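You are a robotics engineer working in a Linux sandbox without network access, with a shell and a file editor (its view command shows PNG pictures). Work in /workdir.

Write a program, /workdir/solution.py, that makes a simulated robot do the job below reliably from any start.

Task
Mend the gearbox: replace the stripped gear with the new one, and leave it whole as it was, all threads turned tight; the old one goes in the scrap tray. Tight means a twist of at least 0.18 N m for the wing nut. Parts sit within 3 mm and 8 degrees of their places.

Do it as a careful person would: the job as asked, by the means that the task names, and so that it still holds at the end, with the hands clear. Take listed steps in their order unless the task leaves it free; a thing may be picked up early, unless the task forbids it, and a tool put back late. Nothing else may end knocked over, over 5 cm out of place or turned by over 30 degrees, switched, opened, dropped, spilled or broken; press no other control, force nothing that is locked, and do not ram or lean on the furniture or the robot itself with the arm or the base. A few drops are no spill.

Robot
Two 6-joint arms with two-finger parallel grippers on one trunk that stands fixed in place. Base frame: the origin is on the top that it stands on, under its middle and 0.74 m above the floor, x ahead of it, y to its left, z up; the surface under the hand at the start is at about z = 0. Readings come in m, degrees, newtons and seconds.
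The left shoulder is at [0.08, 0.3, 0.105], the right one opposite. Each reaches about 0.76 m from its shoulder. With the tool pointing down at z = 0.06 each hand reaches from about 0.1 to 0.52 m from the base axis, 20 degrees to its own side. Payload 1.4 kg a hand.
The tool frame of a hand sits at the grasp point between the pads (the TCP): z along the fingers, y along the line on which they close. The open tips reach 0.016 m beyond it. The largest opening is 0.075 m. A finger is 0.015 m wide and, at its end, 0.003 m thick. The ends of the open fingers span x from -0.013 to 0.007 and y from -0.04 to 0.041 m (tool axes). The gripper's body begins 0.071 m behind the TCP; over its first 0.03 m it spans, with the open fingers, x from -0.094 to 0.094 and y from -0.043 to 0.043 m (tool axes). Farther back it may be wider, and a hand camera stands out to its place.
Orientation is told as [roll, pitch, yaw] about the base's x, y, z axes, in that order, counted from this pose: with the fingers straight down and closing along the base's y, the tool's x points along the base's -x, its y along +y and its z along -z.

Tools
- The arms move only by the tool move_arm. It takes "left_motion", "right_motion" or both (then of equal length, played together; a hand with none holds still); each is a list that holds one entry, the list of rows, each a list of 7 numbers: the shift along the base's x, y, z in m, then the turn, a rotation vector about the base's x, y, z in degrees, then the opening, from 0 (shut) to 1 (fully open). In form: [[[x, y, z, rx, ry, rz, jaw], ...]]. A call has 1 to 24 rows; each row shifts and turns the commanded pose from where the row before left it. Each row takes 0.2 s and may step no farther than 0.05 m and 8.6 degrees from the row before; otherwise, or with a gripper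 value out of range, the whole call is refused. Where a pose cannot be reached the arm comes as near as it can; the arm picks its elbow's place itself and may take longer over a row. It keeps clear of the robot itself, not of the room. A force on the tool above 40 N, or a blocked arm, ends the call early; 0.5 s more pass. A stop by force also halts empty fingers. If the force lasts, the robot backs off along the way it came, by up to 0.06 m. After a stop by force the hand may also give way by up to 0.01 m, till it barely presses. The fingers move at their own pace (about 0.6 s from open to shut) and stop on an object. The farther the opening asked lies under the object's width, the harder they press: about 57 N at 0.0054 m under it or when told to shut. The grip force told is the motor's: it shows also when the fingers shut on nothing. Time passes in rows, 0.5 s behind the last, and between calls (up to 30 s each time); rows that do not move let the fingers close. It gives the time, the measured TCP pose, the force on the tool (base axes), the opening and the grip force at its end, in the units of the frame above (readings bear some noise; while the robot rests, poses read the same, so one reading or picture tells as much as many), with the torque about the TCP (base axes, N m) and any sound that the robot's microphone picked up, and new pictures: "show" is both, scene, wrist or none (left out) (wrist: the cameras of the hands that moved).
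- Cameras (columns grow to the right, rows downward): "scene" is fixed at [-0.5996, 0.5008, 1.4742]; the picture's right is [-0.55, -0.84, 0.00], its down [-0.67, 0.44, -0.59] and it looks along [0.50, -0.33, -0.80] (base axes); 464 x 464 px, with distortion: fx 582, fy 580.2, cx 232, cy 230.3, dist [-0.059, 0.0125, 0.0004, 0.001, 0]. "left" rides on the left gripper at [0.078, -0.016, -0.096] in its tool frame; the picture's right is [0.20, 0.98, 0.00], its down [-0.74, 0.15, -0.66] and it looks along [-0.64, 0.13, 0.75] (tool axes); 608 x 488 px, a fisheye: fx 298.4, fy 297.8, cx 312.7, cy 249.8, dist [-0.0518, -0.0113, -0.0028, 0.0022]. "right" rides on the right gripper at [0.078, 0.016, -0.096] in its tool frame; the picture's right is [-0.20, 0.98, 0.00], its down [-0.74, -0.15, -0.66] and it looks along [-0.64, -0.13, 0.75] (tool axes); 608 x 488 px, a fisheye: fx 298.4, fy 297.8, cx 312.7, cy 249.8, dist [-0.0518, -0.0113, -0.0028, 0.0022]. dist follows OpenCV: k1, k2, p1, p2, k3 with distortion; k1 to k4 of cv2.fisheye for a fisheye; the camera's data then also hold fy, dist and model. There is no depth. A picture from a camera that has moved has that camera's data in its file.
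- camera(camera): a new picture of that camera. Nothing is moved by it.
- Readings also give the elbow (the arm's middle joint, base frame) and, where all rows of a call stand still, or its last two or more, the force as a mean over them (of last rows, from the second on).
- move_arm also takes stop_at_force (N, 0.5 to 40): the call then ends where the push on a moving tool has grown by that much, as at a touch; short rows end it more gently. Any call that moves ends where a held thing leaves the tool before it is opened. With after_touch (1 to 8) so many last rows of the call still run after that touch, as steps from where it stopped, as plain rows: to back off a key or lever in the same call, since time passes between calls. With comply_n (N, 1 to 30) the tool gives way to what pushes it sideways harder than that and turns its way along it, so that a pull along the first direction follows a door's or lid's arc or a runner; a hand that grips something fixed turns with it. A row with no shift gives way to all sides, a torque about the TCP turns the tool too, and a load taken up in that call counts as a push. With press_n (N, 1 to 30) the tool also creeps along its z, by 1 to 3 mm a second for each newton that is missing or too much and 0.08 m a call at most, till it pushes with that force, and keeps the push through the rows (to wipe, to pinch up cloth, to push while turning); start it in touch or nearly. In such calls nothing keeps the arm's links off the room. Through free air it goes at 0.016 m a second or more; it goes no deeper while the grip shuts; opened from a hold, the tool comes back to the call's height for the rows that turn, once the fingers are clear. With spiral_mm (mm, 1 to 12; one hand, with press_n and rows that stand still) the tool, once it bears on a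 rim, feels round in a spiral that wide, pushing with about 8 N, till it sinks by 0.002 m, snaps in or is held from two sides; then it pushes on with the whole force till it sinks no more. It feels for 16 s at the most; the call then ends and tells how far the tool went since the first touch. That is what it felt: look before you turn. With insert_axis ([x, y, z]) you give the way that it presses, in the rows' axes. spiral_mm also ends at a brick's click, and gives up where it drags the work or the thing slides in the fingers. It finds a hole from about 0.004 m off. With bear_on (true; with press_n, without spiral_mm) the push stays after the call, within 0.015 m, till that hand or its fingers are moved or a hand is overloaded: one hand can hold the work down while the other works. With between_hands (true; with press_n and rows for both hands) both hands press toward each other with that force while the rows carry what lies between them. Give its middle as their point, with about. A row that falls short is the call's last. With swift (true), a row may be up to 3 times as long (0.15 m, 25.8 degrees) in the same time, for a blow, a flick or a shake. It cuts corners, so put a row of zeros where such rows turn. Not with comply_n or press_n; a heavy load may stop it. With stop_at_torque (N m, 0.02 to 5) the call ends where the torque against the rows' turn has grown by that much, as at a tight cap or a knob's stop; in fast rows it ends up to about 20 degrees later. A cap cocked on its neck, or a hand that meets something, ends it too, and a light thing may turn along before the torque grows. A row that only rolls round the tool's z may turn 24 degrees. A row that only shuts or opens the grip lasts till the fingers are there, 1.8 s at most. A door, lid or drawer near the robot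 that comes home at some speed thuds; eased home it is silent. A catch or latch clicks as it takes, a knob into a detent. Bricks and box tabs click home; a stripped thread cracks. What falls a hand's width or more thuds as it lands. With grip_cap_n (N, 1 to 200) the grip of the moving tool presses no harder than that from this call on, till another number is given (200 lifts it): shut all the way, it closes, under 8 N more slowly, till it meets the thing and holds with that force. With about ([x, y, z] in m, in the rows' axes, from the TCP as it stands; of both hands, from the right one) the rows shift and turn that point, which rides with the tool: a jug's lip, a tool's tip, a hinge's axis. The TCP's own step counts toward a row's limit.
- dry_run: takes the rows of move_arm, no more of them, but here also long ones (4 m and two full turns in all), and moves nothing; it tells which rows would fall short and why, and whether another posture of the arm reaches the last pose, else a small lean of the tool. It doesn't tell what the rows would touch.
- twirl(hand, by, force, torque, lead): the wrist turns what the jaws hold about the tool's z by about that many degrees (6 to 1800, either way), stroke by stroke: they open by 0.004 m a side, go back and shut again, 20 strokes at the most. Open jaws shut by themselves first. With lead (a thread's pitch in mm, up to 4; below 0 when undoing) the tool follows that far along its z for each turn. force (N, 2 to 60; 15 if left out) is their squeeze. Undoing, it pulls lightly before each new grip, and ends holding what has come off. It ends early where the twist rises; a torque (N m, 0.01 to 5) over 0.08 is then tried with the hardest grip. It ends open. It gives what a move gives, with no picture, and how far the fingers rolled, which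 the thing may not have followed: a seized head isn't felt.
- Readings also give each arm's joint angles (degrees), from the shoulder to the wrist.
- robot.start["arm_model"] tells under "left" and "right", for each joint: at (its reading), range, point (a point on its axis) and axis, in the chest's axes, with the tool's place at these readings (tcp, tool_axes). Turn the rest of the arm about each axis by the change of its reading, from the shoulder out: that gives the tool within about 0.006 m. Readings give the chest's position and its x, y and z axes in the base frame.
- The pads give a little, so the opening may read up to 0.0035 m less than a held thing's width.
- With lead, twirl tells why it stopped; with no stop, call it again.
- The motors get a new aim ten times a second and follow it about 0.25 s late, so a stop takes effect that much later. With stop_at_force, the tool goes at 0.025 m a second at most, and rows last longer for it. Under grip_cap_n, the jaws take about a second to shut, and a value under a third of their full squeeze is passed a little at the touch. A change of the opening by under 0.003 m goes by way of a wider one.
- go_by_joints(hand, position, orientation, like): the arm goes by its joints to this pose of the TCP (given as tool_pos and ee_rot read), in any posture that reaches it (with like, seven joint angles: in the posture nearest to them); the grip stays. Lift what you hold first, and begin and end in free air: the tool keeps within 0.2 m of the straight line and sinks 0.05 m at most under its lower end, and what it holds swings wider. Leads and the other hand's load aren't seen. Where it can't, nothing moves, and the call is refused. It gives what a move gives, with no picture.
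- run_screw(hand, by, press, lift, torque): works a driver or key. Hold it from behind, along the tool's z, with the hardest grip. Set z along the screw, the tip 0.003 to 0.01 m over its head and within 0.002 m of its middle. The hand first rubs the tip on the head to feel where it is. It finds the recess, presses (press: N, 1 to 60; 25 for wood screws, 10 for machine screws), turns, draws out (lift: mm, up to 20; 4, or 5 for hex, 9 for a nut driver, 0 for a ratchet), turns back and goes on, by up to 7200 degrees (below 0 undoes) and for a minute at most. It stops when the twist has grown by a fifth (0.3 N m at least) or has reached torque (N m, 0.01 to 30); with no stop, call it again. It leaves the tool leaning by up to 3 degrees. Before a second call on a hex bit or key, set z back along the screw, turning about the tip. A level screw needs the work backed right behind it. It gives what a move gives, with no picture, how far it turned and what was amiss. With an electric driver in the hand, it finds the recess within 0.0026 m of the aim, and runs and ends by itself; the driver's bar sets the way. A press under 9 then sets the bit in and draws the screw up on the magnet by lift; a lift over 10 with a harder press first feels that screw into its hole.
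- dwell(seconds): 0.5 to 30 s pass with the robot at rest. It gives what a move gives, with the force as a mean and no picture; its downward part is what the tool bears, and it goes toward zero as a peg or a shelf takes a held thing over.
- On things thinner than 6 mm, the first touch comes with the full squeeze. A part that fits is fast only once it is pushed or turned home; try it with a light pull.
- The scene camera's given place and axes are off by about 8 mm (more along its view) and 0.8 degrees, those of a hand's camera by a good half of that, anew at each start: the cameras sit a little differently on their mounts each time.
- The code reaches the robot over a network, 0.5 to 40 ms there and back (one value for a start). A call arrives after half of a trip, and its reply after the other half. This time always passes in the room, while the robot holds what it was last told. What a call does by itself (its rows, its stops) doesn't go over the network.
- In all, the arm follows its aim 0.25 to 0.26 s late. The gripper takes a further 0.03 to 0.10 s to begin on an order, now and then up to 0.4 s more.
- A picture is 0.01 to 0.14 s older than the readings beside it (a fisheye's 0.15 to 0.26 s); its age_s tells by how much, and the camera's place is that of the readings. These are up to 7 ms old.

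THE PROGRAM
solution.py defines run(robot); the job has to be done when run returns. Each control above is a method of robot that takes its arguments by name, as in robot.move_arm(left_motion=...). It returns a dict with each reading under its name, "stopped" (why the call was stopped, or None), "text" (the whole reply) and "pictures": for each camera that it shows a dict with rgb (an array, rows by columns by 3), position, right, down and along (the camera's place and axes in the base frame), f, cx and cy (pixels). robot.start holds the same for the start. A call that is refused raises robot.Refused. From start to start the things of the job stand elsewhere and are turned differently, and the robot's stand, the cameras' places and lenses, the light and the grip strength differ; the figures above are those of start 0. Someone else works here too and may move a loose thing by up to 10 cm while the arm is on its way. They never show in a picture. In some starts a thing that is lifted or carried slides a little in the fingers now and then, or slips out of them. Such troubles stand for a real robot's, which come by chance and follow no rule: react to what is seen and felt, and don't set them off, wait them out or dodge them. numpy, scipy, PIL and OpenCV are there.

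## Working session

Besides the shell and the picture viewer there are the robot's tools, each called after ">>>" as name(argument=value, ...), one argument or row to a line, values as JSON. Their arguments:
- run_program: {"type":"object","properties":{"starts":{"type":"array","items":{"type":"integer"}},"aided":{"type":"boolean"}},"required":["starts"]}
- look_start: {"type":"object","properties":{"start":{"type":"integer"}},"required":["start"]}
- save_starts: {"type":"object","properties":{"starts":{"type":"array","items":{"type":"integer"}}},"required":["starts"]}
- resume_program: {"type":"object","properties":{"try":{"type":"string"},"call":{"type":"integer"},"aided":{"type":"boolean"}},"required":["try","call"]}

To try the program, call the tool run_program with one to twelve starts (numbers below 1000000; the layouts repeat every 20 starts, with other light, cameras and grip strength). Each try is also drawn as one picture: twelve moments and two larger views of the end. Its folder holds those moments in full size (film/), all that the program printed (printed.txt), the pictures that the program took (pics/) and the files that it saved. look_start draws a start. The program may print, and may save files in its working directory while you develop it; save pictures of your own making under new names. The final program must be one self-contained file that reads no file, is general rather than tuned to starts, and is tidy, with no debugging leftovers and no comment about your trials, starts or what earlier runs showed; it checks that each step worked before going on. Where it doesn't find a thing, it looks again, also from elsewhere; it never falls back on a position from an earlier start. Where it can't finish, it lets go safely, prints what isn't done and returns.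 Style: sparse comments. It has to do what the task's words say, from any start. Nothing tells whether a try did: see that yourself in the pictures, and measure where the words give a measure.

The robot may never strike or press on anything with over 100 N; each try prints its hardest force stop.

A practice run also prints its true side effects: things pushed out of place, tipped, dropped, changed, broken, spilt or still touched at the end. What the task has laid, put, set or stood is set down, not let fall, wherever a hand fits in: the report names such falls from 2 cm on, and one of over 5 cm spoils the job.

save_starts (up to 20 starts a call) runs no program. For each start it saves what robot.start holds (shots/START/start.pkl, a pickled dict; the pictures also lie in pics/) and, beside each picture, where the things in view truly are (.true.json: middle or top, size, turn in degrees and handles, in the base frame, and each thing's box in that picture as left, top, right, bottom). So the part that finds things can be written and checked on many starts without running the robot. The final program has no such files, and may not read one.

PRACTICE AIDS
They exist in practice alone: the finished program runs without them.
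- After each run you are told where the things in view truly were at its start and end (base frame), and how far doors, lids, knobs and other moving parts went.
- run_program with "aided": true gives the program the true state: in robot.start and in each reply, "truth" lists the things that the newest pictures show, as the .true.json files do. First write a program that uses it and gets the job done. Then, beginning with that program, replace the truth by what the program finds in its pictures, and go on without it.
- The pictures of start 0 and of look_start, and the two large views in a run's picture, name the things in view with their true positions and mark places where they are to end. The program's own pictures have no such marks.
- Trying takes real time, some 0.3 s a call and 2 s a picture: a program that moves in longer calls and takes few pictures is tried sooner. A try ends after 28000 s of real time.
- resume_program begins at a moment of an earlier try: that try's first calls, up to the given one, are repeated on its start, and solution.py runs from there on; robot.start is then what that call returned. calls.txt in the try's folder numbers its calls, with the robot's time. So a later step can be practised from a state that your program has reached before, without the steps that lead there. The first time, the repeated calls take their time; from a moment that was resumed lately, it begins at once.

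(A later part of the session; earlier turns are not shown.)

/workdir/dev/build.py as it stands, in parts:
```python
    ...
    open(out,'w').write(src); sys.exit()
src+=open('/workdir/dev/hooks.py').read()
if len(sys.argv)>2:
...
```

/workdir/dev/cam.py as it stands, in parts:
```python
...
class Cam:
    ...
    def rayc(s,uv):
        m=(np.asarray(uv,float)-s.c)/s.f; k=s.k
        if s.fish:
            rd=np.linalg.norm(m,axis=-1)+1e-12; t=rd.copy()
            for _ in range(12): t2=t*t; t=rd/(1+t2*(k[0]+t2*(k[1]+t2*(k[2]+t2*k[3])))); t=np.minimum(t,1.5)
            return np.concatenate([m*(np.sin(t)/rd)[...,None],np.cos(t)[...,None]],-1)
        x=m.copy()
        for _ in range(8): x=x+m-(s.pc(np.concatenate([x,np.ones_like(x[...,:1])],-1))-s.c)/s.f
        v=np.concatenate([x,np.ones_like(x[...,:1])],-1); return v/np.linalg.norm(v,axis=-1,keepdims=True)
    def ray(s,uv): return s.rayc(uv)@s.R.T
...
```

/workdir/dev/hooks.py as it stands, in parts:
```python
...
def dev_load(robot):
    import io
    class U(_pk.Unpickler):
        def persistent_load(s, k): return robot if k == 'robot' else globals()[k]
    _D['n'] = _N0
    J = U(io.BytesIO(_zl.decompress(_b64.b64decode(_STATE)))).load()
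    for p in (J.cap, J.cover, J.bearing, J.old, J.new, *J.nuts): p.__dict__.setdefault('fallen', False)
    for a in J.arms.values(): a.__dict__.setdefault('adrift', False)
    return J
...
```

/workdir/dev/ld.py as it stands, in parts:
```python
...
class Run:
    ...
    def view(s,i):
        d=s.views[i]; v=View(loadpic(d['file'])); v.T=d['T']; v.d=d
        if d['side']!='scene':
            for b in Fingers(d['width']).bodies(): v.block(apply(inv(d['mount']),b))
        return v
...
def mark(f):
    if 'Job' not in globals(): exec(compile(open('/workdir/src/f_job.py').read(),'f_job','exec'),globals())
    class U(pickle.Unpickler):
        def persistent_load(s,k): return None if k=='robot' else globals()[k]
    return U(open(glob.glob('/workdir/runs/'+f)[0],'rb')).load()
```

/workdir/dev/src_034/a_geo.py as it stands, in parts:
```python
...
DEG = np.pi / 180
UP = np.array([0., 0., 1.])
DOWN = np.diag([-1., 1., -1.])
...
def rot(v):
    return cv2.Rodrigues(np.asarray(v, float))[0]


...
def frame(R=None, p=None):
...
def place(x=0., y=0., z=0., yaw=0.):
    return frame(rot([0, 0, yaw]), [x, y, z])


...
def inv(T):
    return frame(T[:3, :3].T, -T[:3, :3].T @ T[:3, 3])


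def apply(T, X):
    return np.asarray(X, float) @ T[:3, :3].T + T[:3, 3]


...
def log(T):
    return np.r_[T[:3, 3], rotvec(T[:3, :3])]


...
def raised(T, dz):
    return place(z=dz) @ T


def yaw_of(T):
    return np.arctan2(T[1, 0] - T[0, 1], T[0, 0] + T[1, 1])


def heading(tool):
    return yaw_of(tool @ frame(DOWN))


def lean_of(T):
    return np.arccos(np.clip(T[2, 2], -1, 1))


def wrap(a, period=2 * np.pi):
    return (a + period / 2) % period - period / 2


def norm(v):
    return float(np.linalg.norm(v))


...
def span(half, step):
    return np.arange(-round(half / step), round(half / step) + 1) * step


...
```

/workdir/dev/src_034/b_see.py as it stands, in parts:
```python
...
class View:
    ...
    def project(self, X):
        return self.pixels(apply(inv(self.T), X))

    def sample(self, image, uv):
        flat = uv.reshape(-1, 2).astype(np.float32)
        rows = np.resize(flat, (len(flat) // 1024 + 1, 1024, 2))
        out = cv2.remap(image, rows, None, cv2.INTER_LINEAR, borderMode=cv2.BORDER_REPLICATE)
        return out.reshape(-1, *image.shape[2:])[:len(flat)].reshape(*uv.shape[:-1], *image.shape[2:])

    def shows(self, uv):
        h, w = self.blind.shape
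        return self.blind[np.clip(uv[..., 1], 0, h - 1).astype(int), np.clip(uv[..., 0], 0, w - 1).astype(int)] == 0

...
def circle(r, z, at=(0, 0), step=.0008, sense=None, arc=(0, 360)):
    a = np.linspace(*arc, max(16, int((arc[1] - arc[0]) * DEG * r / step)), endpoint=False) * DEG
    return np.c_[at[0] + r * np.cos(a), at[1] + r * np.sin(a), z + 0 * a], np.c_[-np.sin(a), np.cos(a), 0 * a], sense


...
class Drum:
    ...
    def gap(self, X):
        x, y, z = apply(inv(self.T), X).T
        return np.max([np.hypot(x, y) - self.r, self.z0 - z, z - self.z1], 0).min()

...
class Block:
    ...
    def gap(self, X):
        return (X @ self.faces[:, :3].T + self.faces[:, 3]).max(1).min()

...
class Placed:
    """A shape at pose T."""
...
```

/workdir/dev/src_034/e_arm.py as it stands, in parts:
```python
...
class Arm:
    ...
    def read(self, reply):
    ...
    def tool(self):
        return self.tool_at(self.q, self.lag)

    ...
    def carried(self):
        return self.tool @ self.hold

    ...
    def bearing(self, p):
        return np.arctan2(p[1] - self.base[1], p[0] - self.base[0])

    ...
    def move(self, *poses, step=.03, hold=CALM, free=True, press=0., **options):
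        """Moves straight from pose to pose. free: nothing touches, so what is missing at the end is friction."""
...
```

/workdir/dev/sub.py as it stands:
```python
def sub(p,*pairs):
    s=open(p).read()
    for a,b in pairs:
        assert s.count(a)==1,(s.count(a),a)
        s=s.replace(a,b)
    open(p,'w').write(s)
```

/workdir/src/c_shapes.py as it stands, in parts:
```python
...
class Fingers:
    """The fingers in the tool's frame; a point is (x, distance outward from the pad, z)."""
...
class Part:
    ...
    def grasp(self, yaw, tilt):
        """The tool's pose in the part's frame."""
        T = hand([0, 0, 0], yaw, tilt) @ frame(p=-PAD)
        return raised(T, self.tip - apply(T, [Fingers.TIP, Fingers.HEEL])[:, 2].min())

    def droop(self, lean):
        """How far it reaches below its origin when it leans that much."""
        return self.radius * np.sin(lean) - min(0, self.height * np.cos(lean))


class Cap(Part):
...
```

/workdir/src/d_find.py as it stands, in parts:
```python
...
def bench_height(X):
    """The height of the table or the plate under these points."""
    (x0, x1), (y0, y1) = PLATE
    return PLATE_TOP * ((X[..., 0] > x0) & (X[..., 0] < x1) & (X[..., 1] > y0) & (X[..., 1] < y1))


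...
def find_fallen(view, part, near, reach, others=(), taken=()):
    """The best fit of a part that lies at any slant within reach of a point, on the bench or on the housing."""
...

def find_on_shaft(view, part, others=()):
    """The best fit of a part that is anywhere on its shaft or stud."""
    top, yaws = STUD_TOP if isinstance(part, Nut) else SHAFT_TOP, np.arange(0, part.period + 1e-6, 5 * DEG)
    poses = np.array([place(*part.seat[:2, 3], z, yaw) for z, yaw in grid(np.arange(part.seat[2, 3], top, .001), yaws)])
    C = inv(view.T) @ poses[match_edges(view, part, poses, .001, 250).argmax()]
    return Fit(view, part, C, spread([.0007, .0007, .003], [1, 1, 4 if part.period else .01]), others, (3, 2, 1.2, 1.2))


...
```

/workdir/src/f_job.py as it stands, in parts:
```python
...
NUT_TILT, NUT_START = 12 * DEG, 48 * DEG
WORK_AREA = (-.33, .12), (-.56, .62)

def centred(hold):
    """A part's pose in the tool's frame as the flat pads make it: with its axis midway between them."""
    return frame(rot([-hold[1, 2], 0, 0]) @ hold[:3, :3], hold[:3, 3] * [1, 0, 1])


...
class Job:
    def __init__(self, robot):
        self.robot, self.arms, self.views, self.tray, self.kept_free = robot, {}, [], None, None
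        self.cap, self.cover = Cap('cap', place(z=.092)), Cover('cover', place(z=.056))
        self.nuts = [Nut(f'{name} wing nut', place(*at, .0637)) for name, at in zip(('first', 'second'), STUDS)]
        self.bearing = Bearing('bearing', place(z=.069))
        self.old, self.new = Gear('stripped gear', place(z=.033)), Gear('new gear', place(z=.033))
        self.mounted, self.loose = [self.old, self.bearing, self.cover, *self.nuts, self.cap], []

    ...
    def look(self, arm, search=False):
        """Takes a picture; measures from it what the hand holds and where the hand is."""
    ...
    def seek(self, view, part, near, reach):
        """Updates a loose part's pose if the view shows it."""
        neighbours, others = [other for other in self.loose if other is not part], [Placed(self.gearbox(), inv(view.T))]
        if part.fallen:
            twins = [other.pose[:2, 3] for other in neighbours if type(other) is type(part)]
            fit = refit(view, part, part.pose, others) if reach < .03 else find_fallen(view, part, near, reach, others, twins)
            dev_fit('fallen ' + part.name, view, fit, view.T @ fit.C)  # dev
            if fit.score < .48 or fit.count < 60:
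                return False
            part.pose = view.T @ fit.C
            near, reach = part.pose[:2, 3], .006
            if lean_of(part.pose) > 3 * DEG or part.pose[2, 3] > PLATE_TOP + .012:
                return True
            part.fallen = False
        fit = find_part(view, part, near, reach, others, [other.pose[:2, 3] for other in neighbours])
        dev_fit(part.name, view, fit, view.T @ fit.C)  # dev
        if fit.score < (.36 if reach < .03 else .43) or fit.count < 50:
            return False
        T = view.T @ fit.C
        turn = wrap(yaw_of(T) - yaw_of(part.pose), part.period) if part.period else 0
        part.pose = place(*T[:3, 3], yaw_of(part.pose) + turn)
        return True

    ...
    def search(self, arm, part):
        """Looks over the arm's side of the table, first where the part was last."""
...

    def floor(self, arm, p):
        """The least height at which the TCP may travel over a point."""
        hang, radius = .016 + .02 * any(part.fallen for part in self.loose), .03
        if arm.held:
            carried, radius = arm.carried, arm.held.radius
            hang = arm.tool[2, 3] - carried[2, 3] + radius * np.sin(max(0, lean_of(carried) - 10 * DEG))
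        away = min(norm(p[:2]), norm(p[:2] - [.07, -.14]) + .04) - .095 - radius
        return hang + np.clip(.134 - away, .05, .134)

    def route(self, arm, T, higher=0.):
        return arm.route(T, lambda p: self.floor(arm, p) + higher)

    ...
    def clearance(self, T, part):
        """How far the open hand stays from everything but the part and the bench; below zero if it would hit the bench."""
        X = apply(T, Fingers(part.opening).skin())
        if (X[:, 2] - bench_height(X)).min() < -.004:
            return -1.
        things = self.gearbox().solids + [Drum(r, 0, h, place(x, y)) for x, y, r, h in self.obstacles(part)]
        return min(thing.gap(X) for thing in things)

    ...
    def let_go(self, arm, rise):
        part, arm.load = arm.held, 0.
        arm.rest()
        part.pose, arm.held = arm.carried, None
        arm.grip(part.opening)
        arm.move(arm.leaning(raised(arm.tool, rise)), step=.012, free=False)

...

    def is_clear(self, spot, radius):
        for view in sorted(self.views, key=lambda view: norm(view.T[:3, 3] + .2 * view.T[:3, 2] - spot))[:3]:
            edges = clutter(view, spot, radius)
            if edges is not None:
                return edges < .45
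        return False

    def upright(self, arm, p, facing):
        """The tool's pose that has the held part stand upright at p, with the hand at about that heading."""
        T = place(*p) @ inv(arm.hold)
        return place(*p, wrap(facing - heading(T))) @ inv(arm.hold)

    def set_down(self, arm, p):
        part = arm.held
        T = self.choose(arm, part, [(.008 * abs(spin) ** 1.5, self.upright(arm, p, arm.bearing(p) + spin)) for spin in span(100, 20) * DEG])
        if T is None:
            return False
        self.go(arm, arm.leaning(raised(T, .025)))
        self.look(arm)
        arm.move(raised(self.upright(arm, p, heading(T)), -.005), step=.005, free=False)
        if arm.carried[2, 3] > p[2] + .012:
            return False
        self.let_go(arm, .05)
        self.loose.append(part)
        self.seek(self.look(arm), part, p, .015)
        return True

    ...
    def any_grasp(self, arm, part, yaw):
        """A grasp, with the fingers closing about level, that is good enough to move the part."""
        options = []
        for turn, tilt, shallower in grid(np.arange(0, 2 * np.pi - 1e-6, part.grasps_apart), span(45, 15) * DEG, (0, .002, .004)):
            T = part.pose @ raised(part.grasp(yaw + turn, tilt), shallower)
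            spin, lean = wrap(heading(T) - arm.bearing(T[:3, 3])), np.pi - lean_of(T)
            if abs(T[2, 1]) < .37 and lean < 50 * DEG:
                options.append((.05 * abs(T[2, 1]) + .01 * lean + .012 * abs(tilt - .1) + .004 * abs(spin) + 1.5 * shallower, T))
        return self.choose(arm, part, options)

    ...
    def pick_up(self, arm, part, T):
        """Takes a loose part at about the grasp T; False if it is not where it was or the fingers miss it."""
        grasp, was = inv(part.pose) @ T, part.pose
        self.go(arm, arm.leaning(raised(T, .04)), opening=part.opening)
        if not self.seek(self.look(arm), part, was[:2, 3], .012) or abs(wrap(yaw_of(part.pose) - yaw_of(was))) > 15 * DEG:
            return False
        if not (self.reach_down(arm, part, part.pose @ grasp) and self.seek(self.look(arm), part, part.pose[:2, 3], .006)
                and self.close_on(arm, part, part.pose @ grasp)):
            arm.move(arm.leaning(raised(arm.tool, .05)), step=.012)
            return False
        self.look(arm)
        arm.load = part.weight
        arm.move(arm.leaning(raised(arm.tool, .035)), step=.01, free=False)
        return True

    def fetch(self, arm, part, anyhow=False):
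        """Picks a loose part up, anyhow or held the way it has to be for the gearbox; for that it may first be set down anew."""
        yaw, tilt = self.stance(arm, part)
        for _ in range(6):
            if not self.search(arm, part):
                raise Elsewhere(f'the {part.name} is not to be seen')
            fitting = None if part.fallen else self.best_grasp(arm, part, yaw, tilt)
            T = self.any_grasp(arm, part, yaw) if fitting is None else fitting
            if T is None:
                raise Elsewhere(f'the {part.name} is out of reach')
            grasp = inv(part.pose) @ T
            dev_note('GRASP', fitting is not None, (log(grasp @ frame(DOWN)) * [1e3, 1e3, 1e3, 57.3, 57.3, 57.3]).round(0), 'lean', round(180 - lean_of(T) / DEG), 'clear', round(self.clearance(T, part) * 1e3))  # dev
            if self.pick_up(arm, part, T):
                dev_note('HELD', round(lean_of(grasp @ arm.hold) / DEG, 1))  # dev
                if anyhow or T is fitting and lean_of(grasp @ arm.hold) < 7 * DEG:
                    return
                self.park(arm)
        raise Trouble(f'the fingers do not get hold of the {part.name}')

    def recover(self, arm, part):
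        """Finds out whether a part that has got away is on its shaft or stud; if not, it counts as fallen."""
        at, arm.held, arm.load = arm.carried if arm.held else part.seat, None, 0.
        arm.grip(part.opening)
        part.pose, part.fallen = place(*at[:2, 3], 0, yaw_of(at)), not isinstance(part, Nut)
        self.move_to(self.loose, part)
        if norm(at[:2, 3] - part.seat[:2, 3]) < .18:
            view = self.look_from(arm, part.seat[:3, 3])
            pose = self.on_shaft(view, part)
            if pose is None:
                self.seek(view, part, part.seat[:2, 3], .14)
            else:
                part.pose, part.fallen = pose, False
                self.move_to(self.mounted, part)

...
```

View /tmp/m.png

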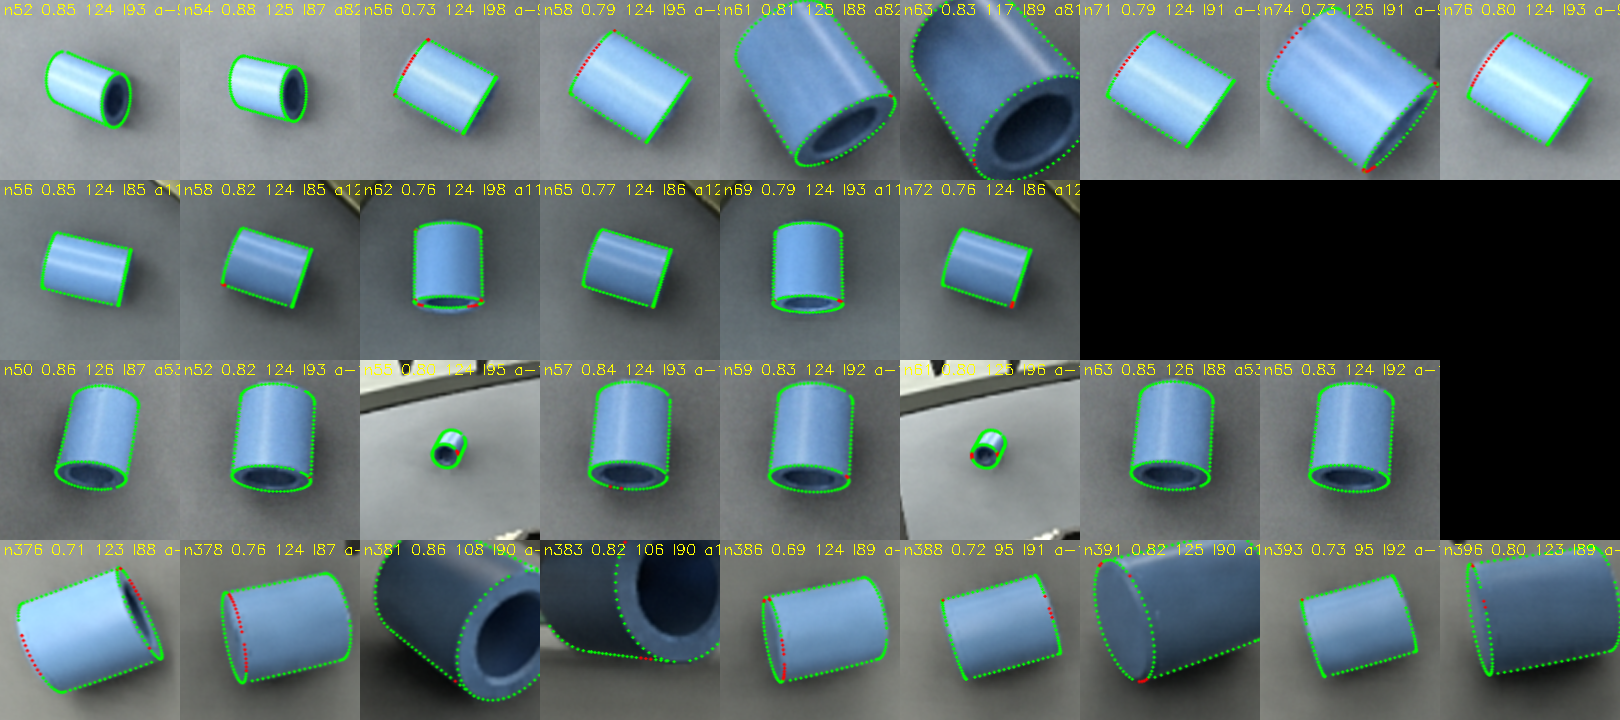

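```bash
cd /workdir; python - <<'E'
exec(open('dev/sub.py').read())
sub('src/d_find.py',
("""def find_on_shaft(""","""def right_way_round(view, cap, T):
    \"\"\"The cap's pose T, turned end for end if the picture shows its dark bore at the other end.\"\"\"
    eye = apply(inv(T), view.T[:3, 3])
    z = cap.height * (eye[2] > cap.height / 2)
    rim, bore = (view.sample(view.smooth[..., 2], view.project(apply(T, circle(r, z)[0]))) + 8 for r in (.0113, .005))
    depth = np.log(np.median(rim) / np.percentile(bore, 25))
    dev_note('END', z, round(abs(eye[2] - z) / norm(eye), 2), round(depth, 2))  # dev
    if abs(eye[2] - z) > .3 * norm(eye) and (depth > .17) == (z > 0):
        return T @ frame(DOWN, cap.height * UP)
    return T


def find_on_shaft("""))
sub('src/f_job.py',
("""WORK_AREA =""","""MOST_LEAN = 36 * DEG
WORK_AREA ="""),
("return frame(rot([-hold[1, 2], 0, 0]) @ hold[:3, :3], hold[:3, 3] * [1, 0, 1])",
 "return frame(rot(np.cross(hold[:3, 2], hold[:3, 2] * [1, 0, 1])) @ hold[:3, :3], hold[:3, 3] * [1, 0, 1])"),
("""            part.pose = view.T @ fit.C
            near,""","""            part.pose = right_way_round(view, part, view.T @ fit.C) if part is self.cap else view.T @ fit.C
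            near,"""),
("""    def floor(self, arm, p):
        \"\"\"The least height at which the TCP may travel over a point.\"\"\"""","""    def floor(self, arm, p, lean=0.):
        \"\"\"The least height at which the TCP may travel over a point, with the hand leaning that much.\"\"\""""),
("""hang = arm.tool[2, 3] - carried[2, 3] + radius * np.sin(max(0, lean_of(carried) - 10 * DEG))""",
 """hang = arm.tool[2, 3] - carried[2, 3] + arm.held.droop(max(0, lean_of(carried) - 10 * DEG))"""),
("""+ .04) - .095 - radius
""","""+ .04) - .095 - max(radius, .33 * (lean - 15 * DEG))
"""),
("""        return arm.route(T, lambda p: self.floor(arm, p) + higher)""","""        lean = max(slant(arm.tool), slant(T))
        return arm.route(T, lambda p: self.floor(arm, p, lean) + higher)"""),
("""        if (X[:, 2] - bench_height(X)).min() < -.004:""","""        if (X[:, 2] - bench_height(X) - .12 * np.linalg.norm(X - T[:3, 3], axis=1)).min() < -.007:"""),
("""        \"\"\"The tool's pose that has the held part stand upright at p, with the hand at about that heading.\"\"\"
        T = place(*p) @ inv(arm.hold)
        return place(*p, wrap(facing - heading(T))) @ inv(arm.hold)
""","""        \"\"\"The tool's pose at about that heading that stands the held part at p, as upright as the hand's lean allows.\"\"\"
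        T = inv(arm.hold)
        excess = max(0, slant(T) - MOST_LEAN)
        T = frame(rot(T[:3, 1] * np.copysign(excess, -T[2, 0])), arm.held.droop(excess) * UP) @ T
        return place(*p, wrap(facing - heading(T))) @ T
"""),
("""        arm.move(raised(self.upright(arm, p, heading(T)), -.005), step=.005, free=False)
        if arm.carried[2, 3] > p[2] + .012:
            return False
        self.let_go(arm, .05)
        self.loose.append(part)
        self.seek(self.look(arm), part, p, .015)
""","""        T = self.upright(arm, p, heading(T))
        arm.move(raised(T, -.005), step=.005, free=False)
        if arm.tool[2, 3] > T[2, 3] + .012:
            self.bumps.append(p)
            return False
        self.let_go(arm, .05)
        self.loose.append(part)
        part.fallen = bool(part.slants) and slant(arm.hold) > MOST_LEAN
        self.seek(self.look(arm), part, p, .05 if part.fallen else .015)
"""),
("""    def is_clear(self, spot, radius):
""","""    def is_clear(self, spot, radius):
        if any(norm(spot - bump) < .08 for bump in self.bumps):
            return False
"""),
("self.robot, self.arms, self.views, self.tray, self.kept_free = robot, {}, [], None, None","self.robot, self.arms, self.views, self.bumps, self.tray, self.kept_free = robot, {}, [], [], None, None"),
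("""span(45, 15) * DEG, (0, .002, .004)):
            T = part.pose @ raised(part.grasp(yaw + turn, tilt), shallower)
            spin, lean = wrap(heading(T) - arm.bearing(T[:3, 3])), np.pi - lean_of(T)
            if abs(T[2, 1]) < .37 and lean < 50 * DEG:
                options.append((.05 * abs(T[2, 1]) + .01 * lean + .012 * abs(tilt - .1) + .004 * abs(spin) + 1.5 * shallower, T))
""","""span(165, 7.5) * DEG, (0, .002, .004)):
            T = part.pose @ raised(part.grasp(yaw + turn, tilt), shallower)
            roll, spin = abs(T[2, 1]), wrap(heading(T) - arm.bearing(T[:3, 3]))
            if roll < .37 and slant(T) < 50 * DEG and Placed(part, part.pose).gap(apply(T, skin)) > 0:
                regrasps = abs(tilt) // (MOST_LEAN + 26 * DEG)
                cost = .05 * roll + .01 * slant(T) + .012 * abs(tilt - .1) + .03 * regrasps + .004 * abs(spin) + 1.5 * shallower
                options.append((cost, T))
"""),
("""        \"\"\"A grasp, with the fingers closing about level, that is good enough to move the part.\"\"\"
        options = []""","""        \"\"\"A grasp, with the fingers closing about level, that is good enough to move the part and to right it as far as can be.\"\"\"
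        options, skin = [], Fingers(part.opening).skin()"""),
("""or abs(wrap(yaw_of(part.pose) - yaw_of(was))) > 15 * DEG:""","""or norm(log(inv(was) @ part.pose)[3:]) > 15 * DEG:"""),
("""if anyhow or T is fitting and lean_of""","""if anyhow and slant(arm.hold) < MOST_LEAN or T is fitting and lean_of"""),
("""        for _ in range(6):
            if not self.search(arm, part):""","""        for _ in range(8):
            if not self.search(arm, part):"""),
("yaw_of(at)), not isinstance(part, Nut)","yaw_of(at)), bool(part.slants)"))
sub('src/a_geo.py',("""def wrap(a""","""def slant(tool):
    return np.pi - lean_of(tool)


def wrap(a"""))
sub('dev/hooks.py',("    for a in J.arms","    J.__dict__.setdefault('bumps', [])\n    for a in J.arms"))
E
cat > /tmp/a.py <<'E'
exec(open('dev/ld.py').read())
exec(open('src/f_job.py').read())
# check upright maths
class A: pass
for tilt in (12,55,-55,90,-90,145,-145):
    a=A(); a.held=Cap('c',place()); a.hold=inv(a.held.grasp(.3,tilt*DEG))
    T=Job.upright(None,a,[0,0,0],1.); P=T@a.hold
    print(tilt,round(slant(T)/DEG),round(lean_of(P)/DEG),round(heading(T),2),apply(P,np.vstack([circle(.0135,z)[0] for z in (0,.032)]))[:,2].min().round(4),np.abs(centred(a.hold)-a.hold).max().round(4))
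out=[]
def dev_note(*a): out.append(a[2:])
for d in sorted(glob.glob('/workdir/runs/033_*')):
    r=Run(d)
    for i,dv in enumerate(r.views):
        for f in dv['fits']:
            if f['name']=='cap' and f['score']>.4: v=r.view(i); right_way_round(v,Cap('c',place()),v.T@f['C'])
print('upright',[f'{c:.2f}:{x:.2f}' for c,x in out])
for run,n0,n1 in (('035_start3',46,80),('035_start4',48,72),('035_start5',46,65),('035_start7',372,411)):
    r=Run(run); out=[]
    G=[t for t in r.log[0][2]['truth'] if t['name']=='spline cap'][0]['centre']
    for i,d in enumerate(r.views):
        if n0<=d['n']<=n1:
            t=[t for t in r.log[d['n']][2].get('truth',[]) if t['name']=='spline cap']
            if not t: continue
            p=np.array(t[0]['centre'])-[G[0],G[1],0]; v=r.view(i)
            if not v.shows(v.project(p)): continue
            cap=Cap('c',place()); f=find_fallen(v,cap,p[:2],.04); T=right_way_round(v,cap,v.T@f.C)
            out[-1]=(d['n'],*out[-1],round(np.arctan2(T[1,2],T[0,2])/DEG))
    print(run,[f'{n} {c:.2f}:{x:.2f} a{a}' for n,c,x,a in out if c>.25])
E
timeout 500 python /tmp/a.py
```

```text
12 12 0 1.0 -0.0 0.0
55 36 19 1.0 0.0 0.0
-55 36 19 1.0 0.0 0.0
90 36 54 1.0 0.0 0.0
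-90 36 54 1.0 0.0 0.0
145 36 109 1.0 0.0 0.0
-145 36 109 1.0 0.0 0.0
upright ['0.73:-0.00', '0.81:-0.00', '0.70:0.02', '0.60:0.03', '0.71:0.03', '0.79:-0.01', '0.70:0.09', '0.60:0.03', '0.71:0.07', '0.80:-0.00', '0.68:0.03', '0.57:0.12', '0.65:0.01', '0.80:-0.00', '0.64:0.05', '0.52:0.03', '0.72:0.00', '0.80:0.02', '0.69:0.02', '0.58:0.02', '0.71:0.00', '0.81:0.00', '0.70:0.07', '0.59:-0.01', '0.66:0.02', '0.82:0.01', '0.67:0.05', '0.56:0.09', '0.70:0.02', '0.83:-0.01', '0.70:0.05', '0.59:0.06', '0.72:0.02', '0.83:0.02', '0.70:0.05', '0.59:0.02', '0.69:0.03', '0.71:0.06', '0.79:0.03', '0.70:0.05', '0.60:0.06', '0.70:0.01', '0.79:0.01', '0.67:0.02', '0.55:0.05']
035_start3 ['52 0.43:0.66 a82', '54 0.46:0.57 a82', '61 0.33:0.53 a82', '63 0.56:0.72 a81']
035_start4 []
035_start5 ['50 0.36:0.34 a53', '52 0.31:0.47 a53', '55 0.80:0.74 a56', '57 0.34:0.56 a53', '59 0.32:0.48 a53', '61 0.82:0.69 a54', '63 0.37:0.54 a53', '65 0.32:0.59 a53']
035_start7 ['381 0.65:1.10 a-170', '383 0.80:1.13 a147', '391 0.38:0.01 a-169']
```

```bash
cd /workdir && ls && ls dev exp src && wc -l src/*.py && diff <(cat dev/src_034/*.py) <(cat src/*.py) | wc -l
```

```text
dev
exp
lay.py
pics
runs
shots
solution.py
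src
start0
dev:
ba.py
ba1.pkl
ba2.pkl
ba2.py
build.py
cam.py
chk.py
dl.py
ev.py
fallen.py
final_034.py
fing.pkl
fing.py
fit.py
gb.py
hooks.py
kin.py
ld.py
lg.sh
lib0.py
lib1.py
mont.py
nut.py
plan.py
slide.py
slips.py
sm.sh
src_024
src_027
src_033
src_034
src_034pre
sub.py

exp:
drop.py
drop2.py
e1.py
e10.py
e11.py
e12.py
e13.py
e14.py
e15.py
e2.py
e3.py
e4.py
e5.py
e6.py
e7.py
e8.py
e9.py
full.py
lag.py
lib2.py
sync.py

src:
a_geo.py
b_see.py
c_shapes.py
d_find.py
e_arm.py
f_job.py
  159 src/a_geo.py
  232 src/b_see.py
  170 src/c_shapes.py
  195 src/d_find.py
  354 src/e_arm.py
  701 src/f_job.py
 1811 total
153
```

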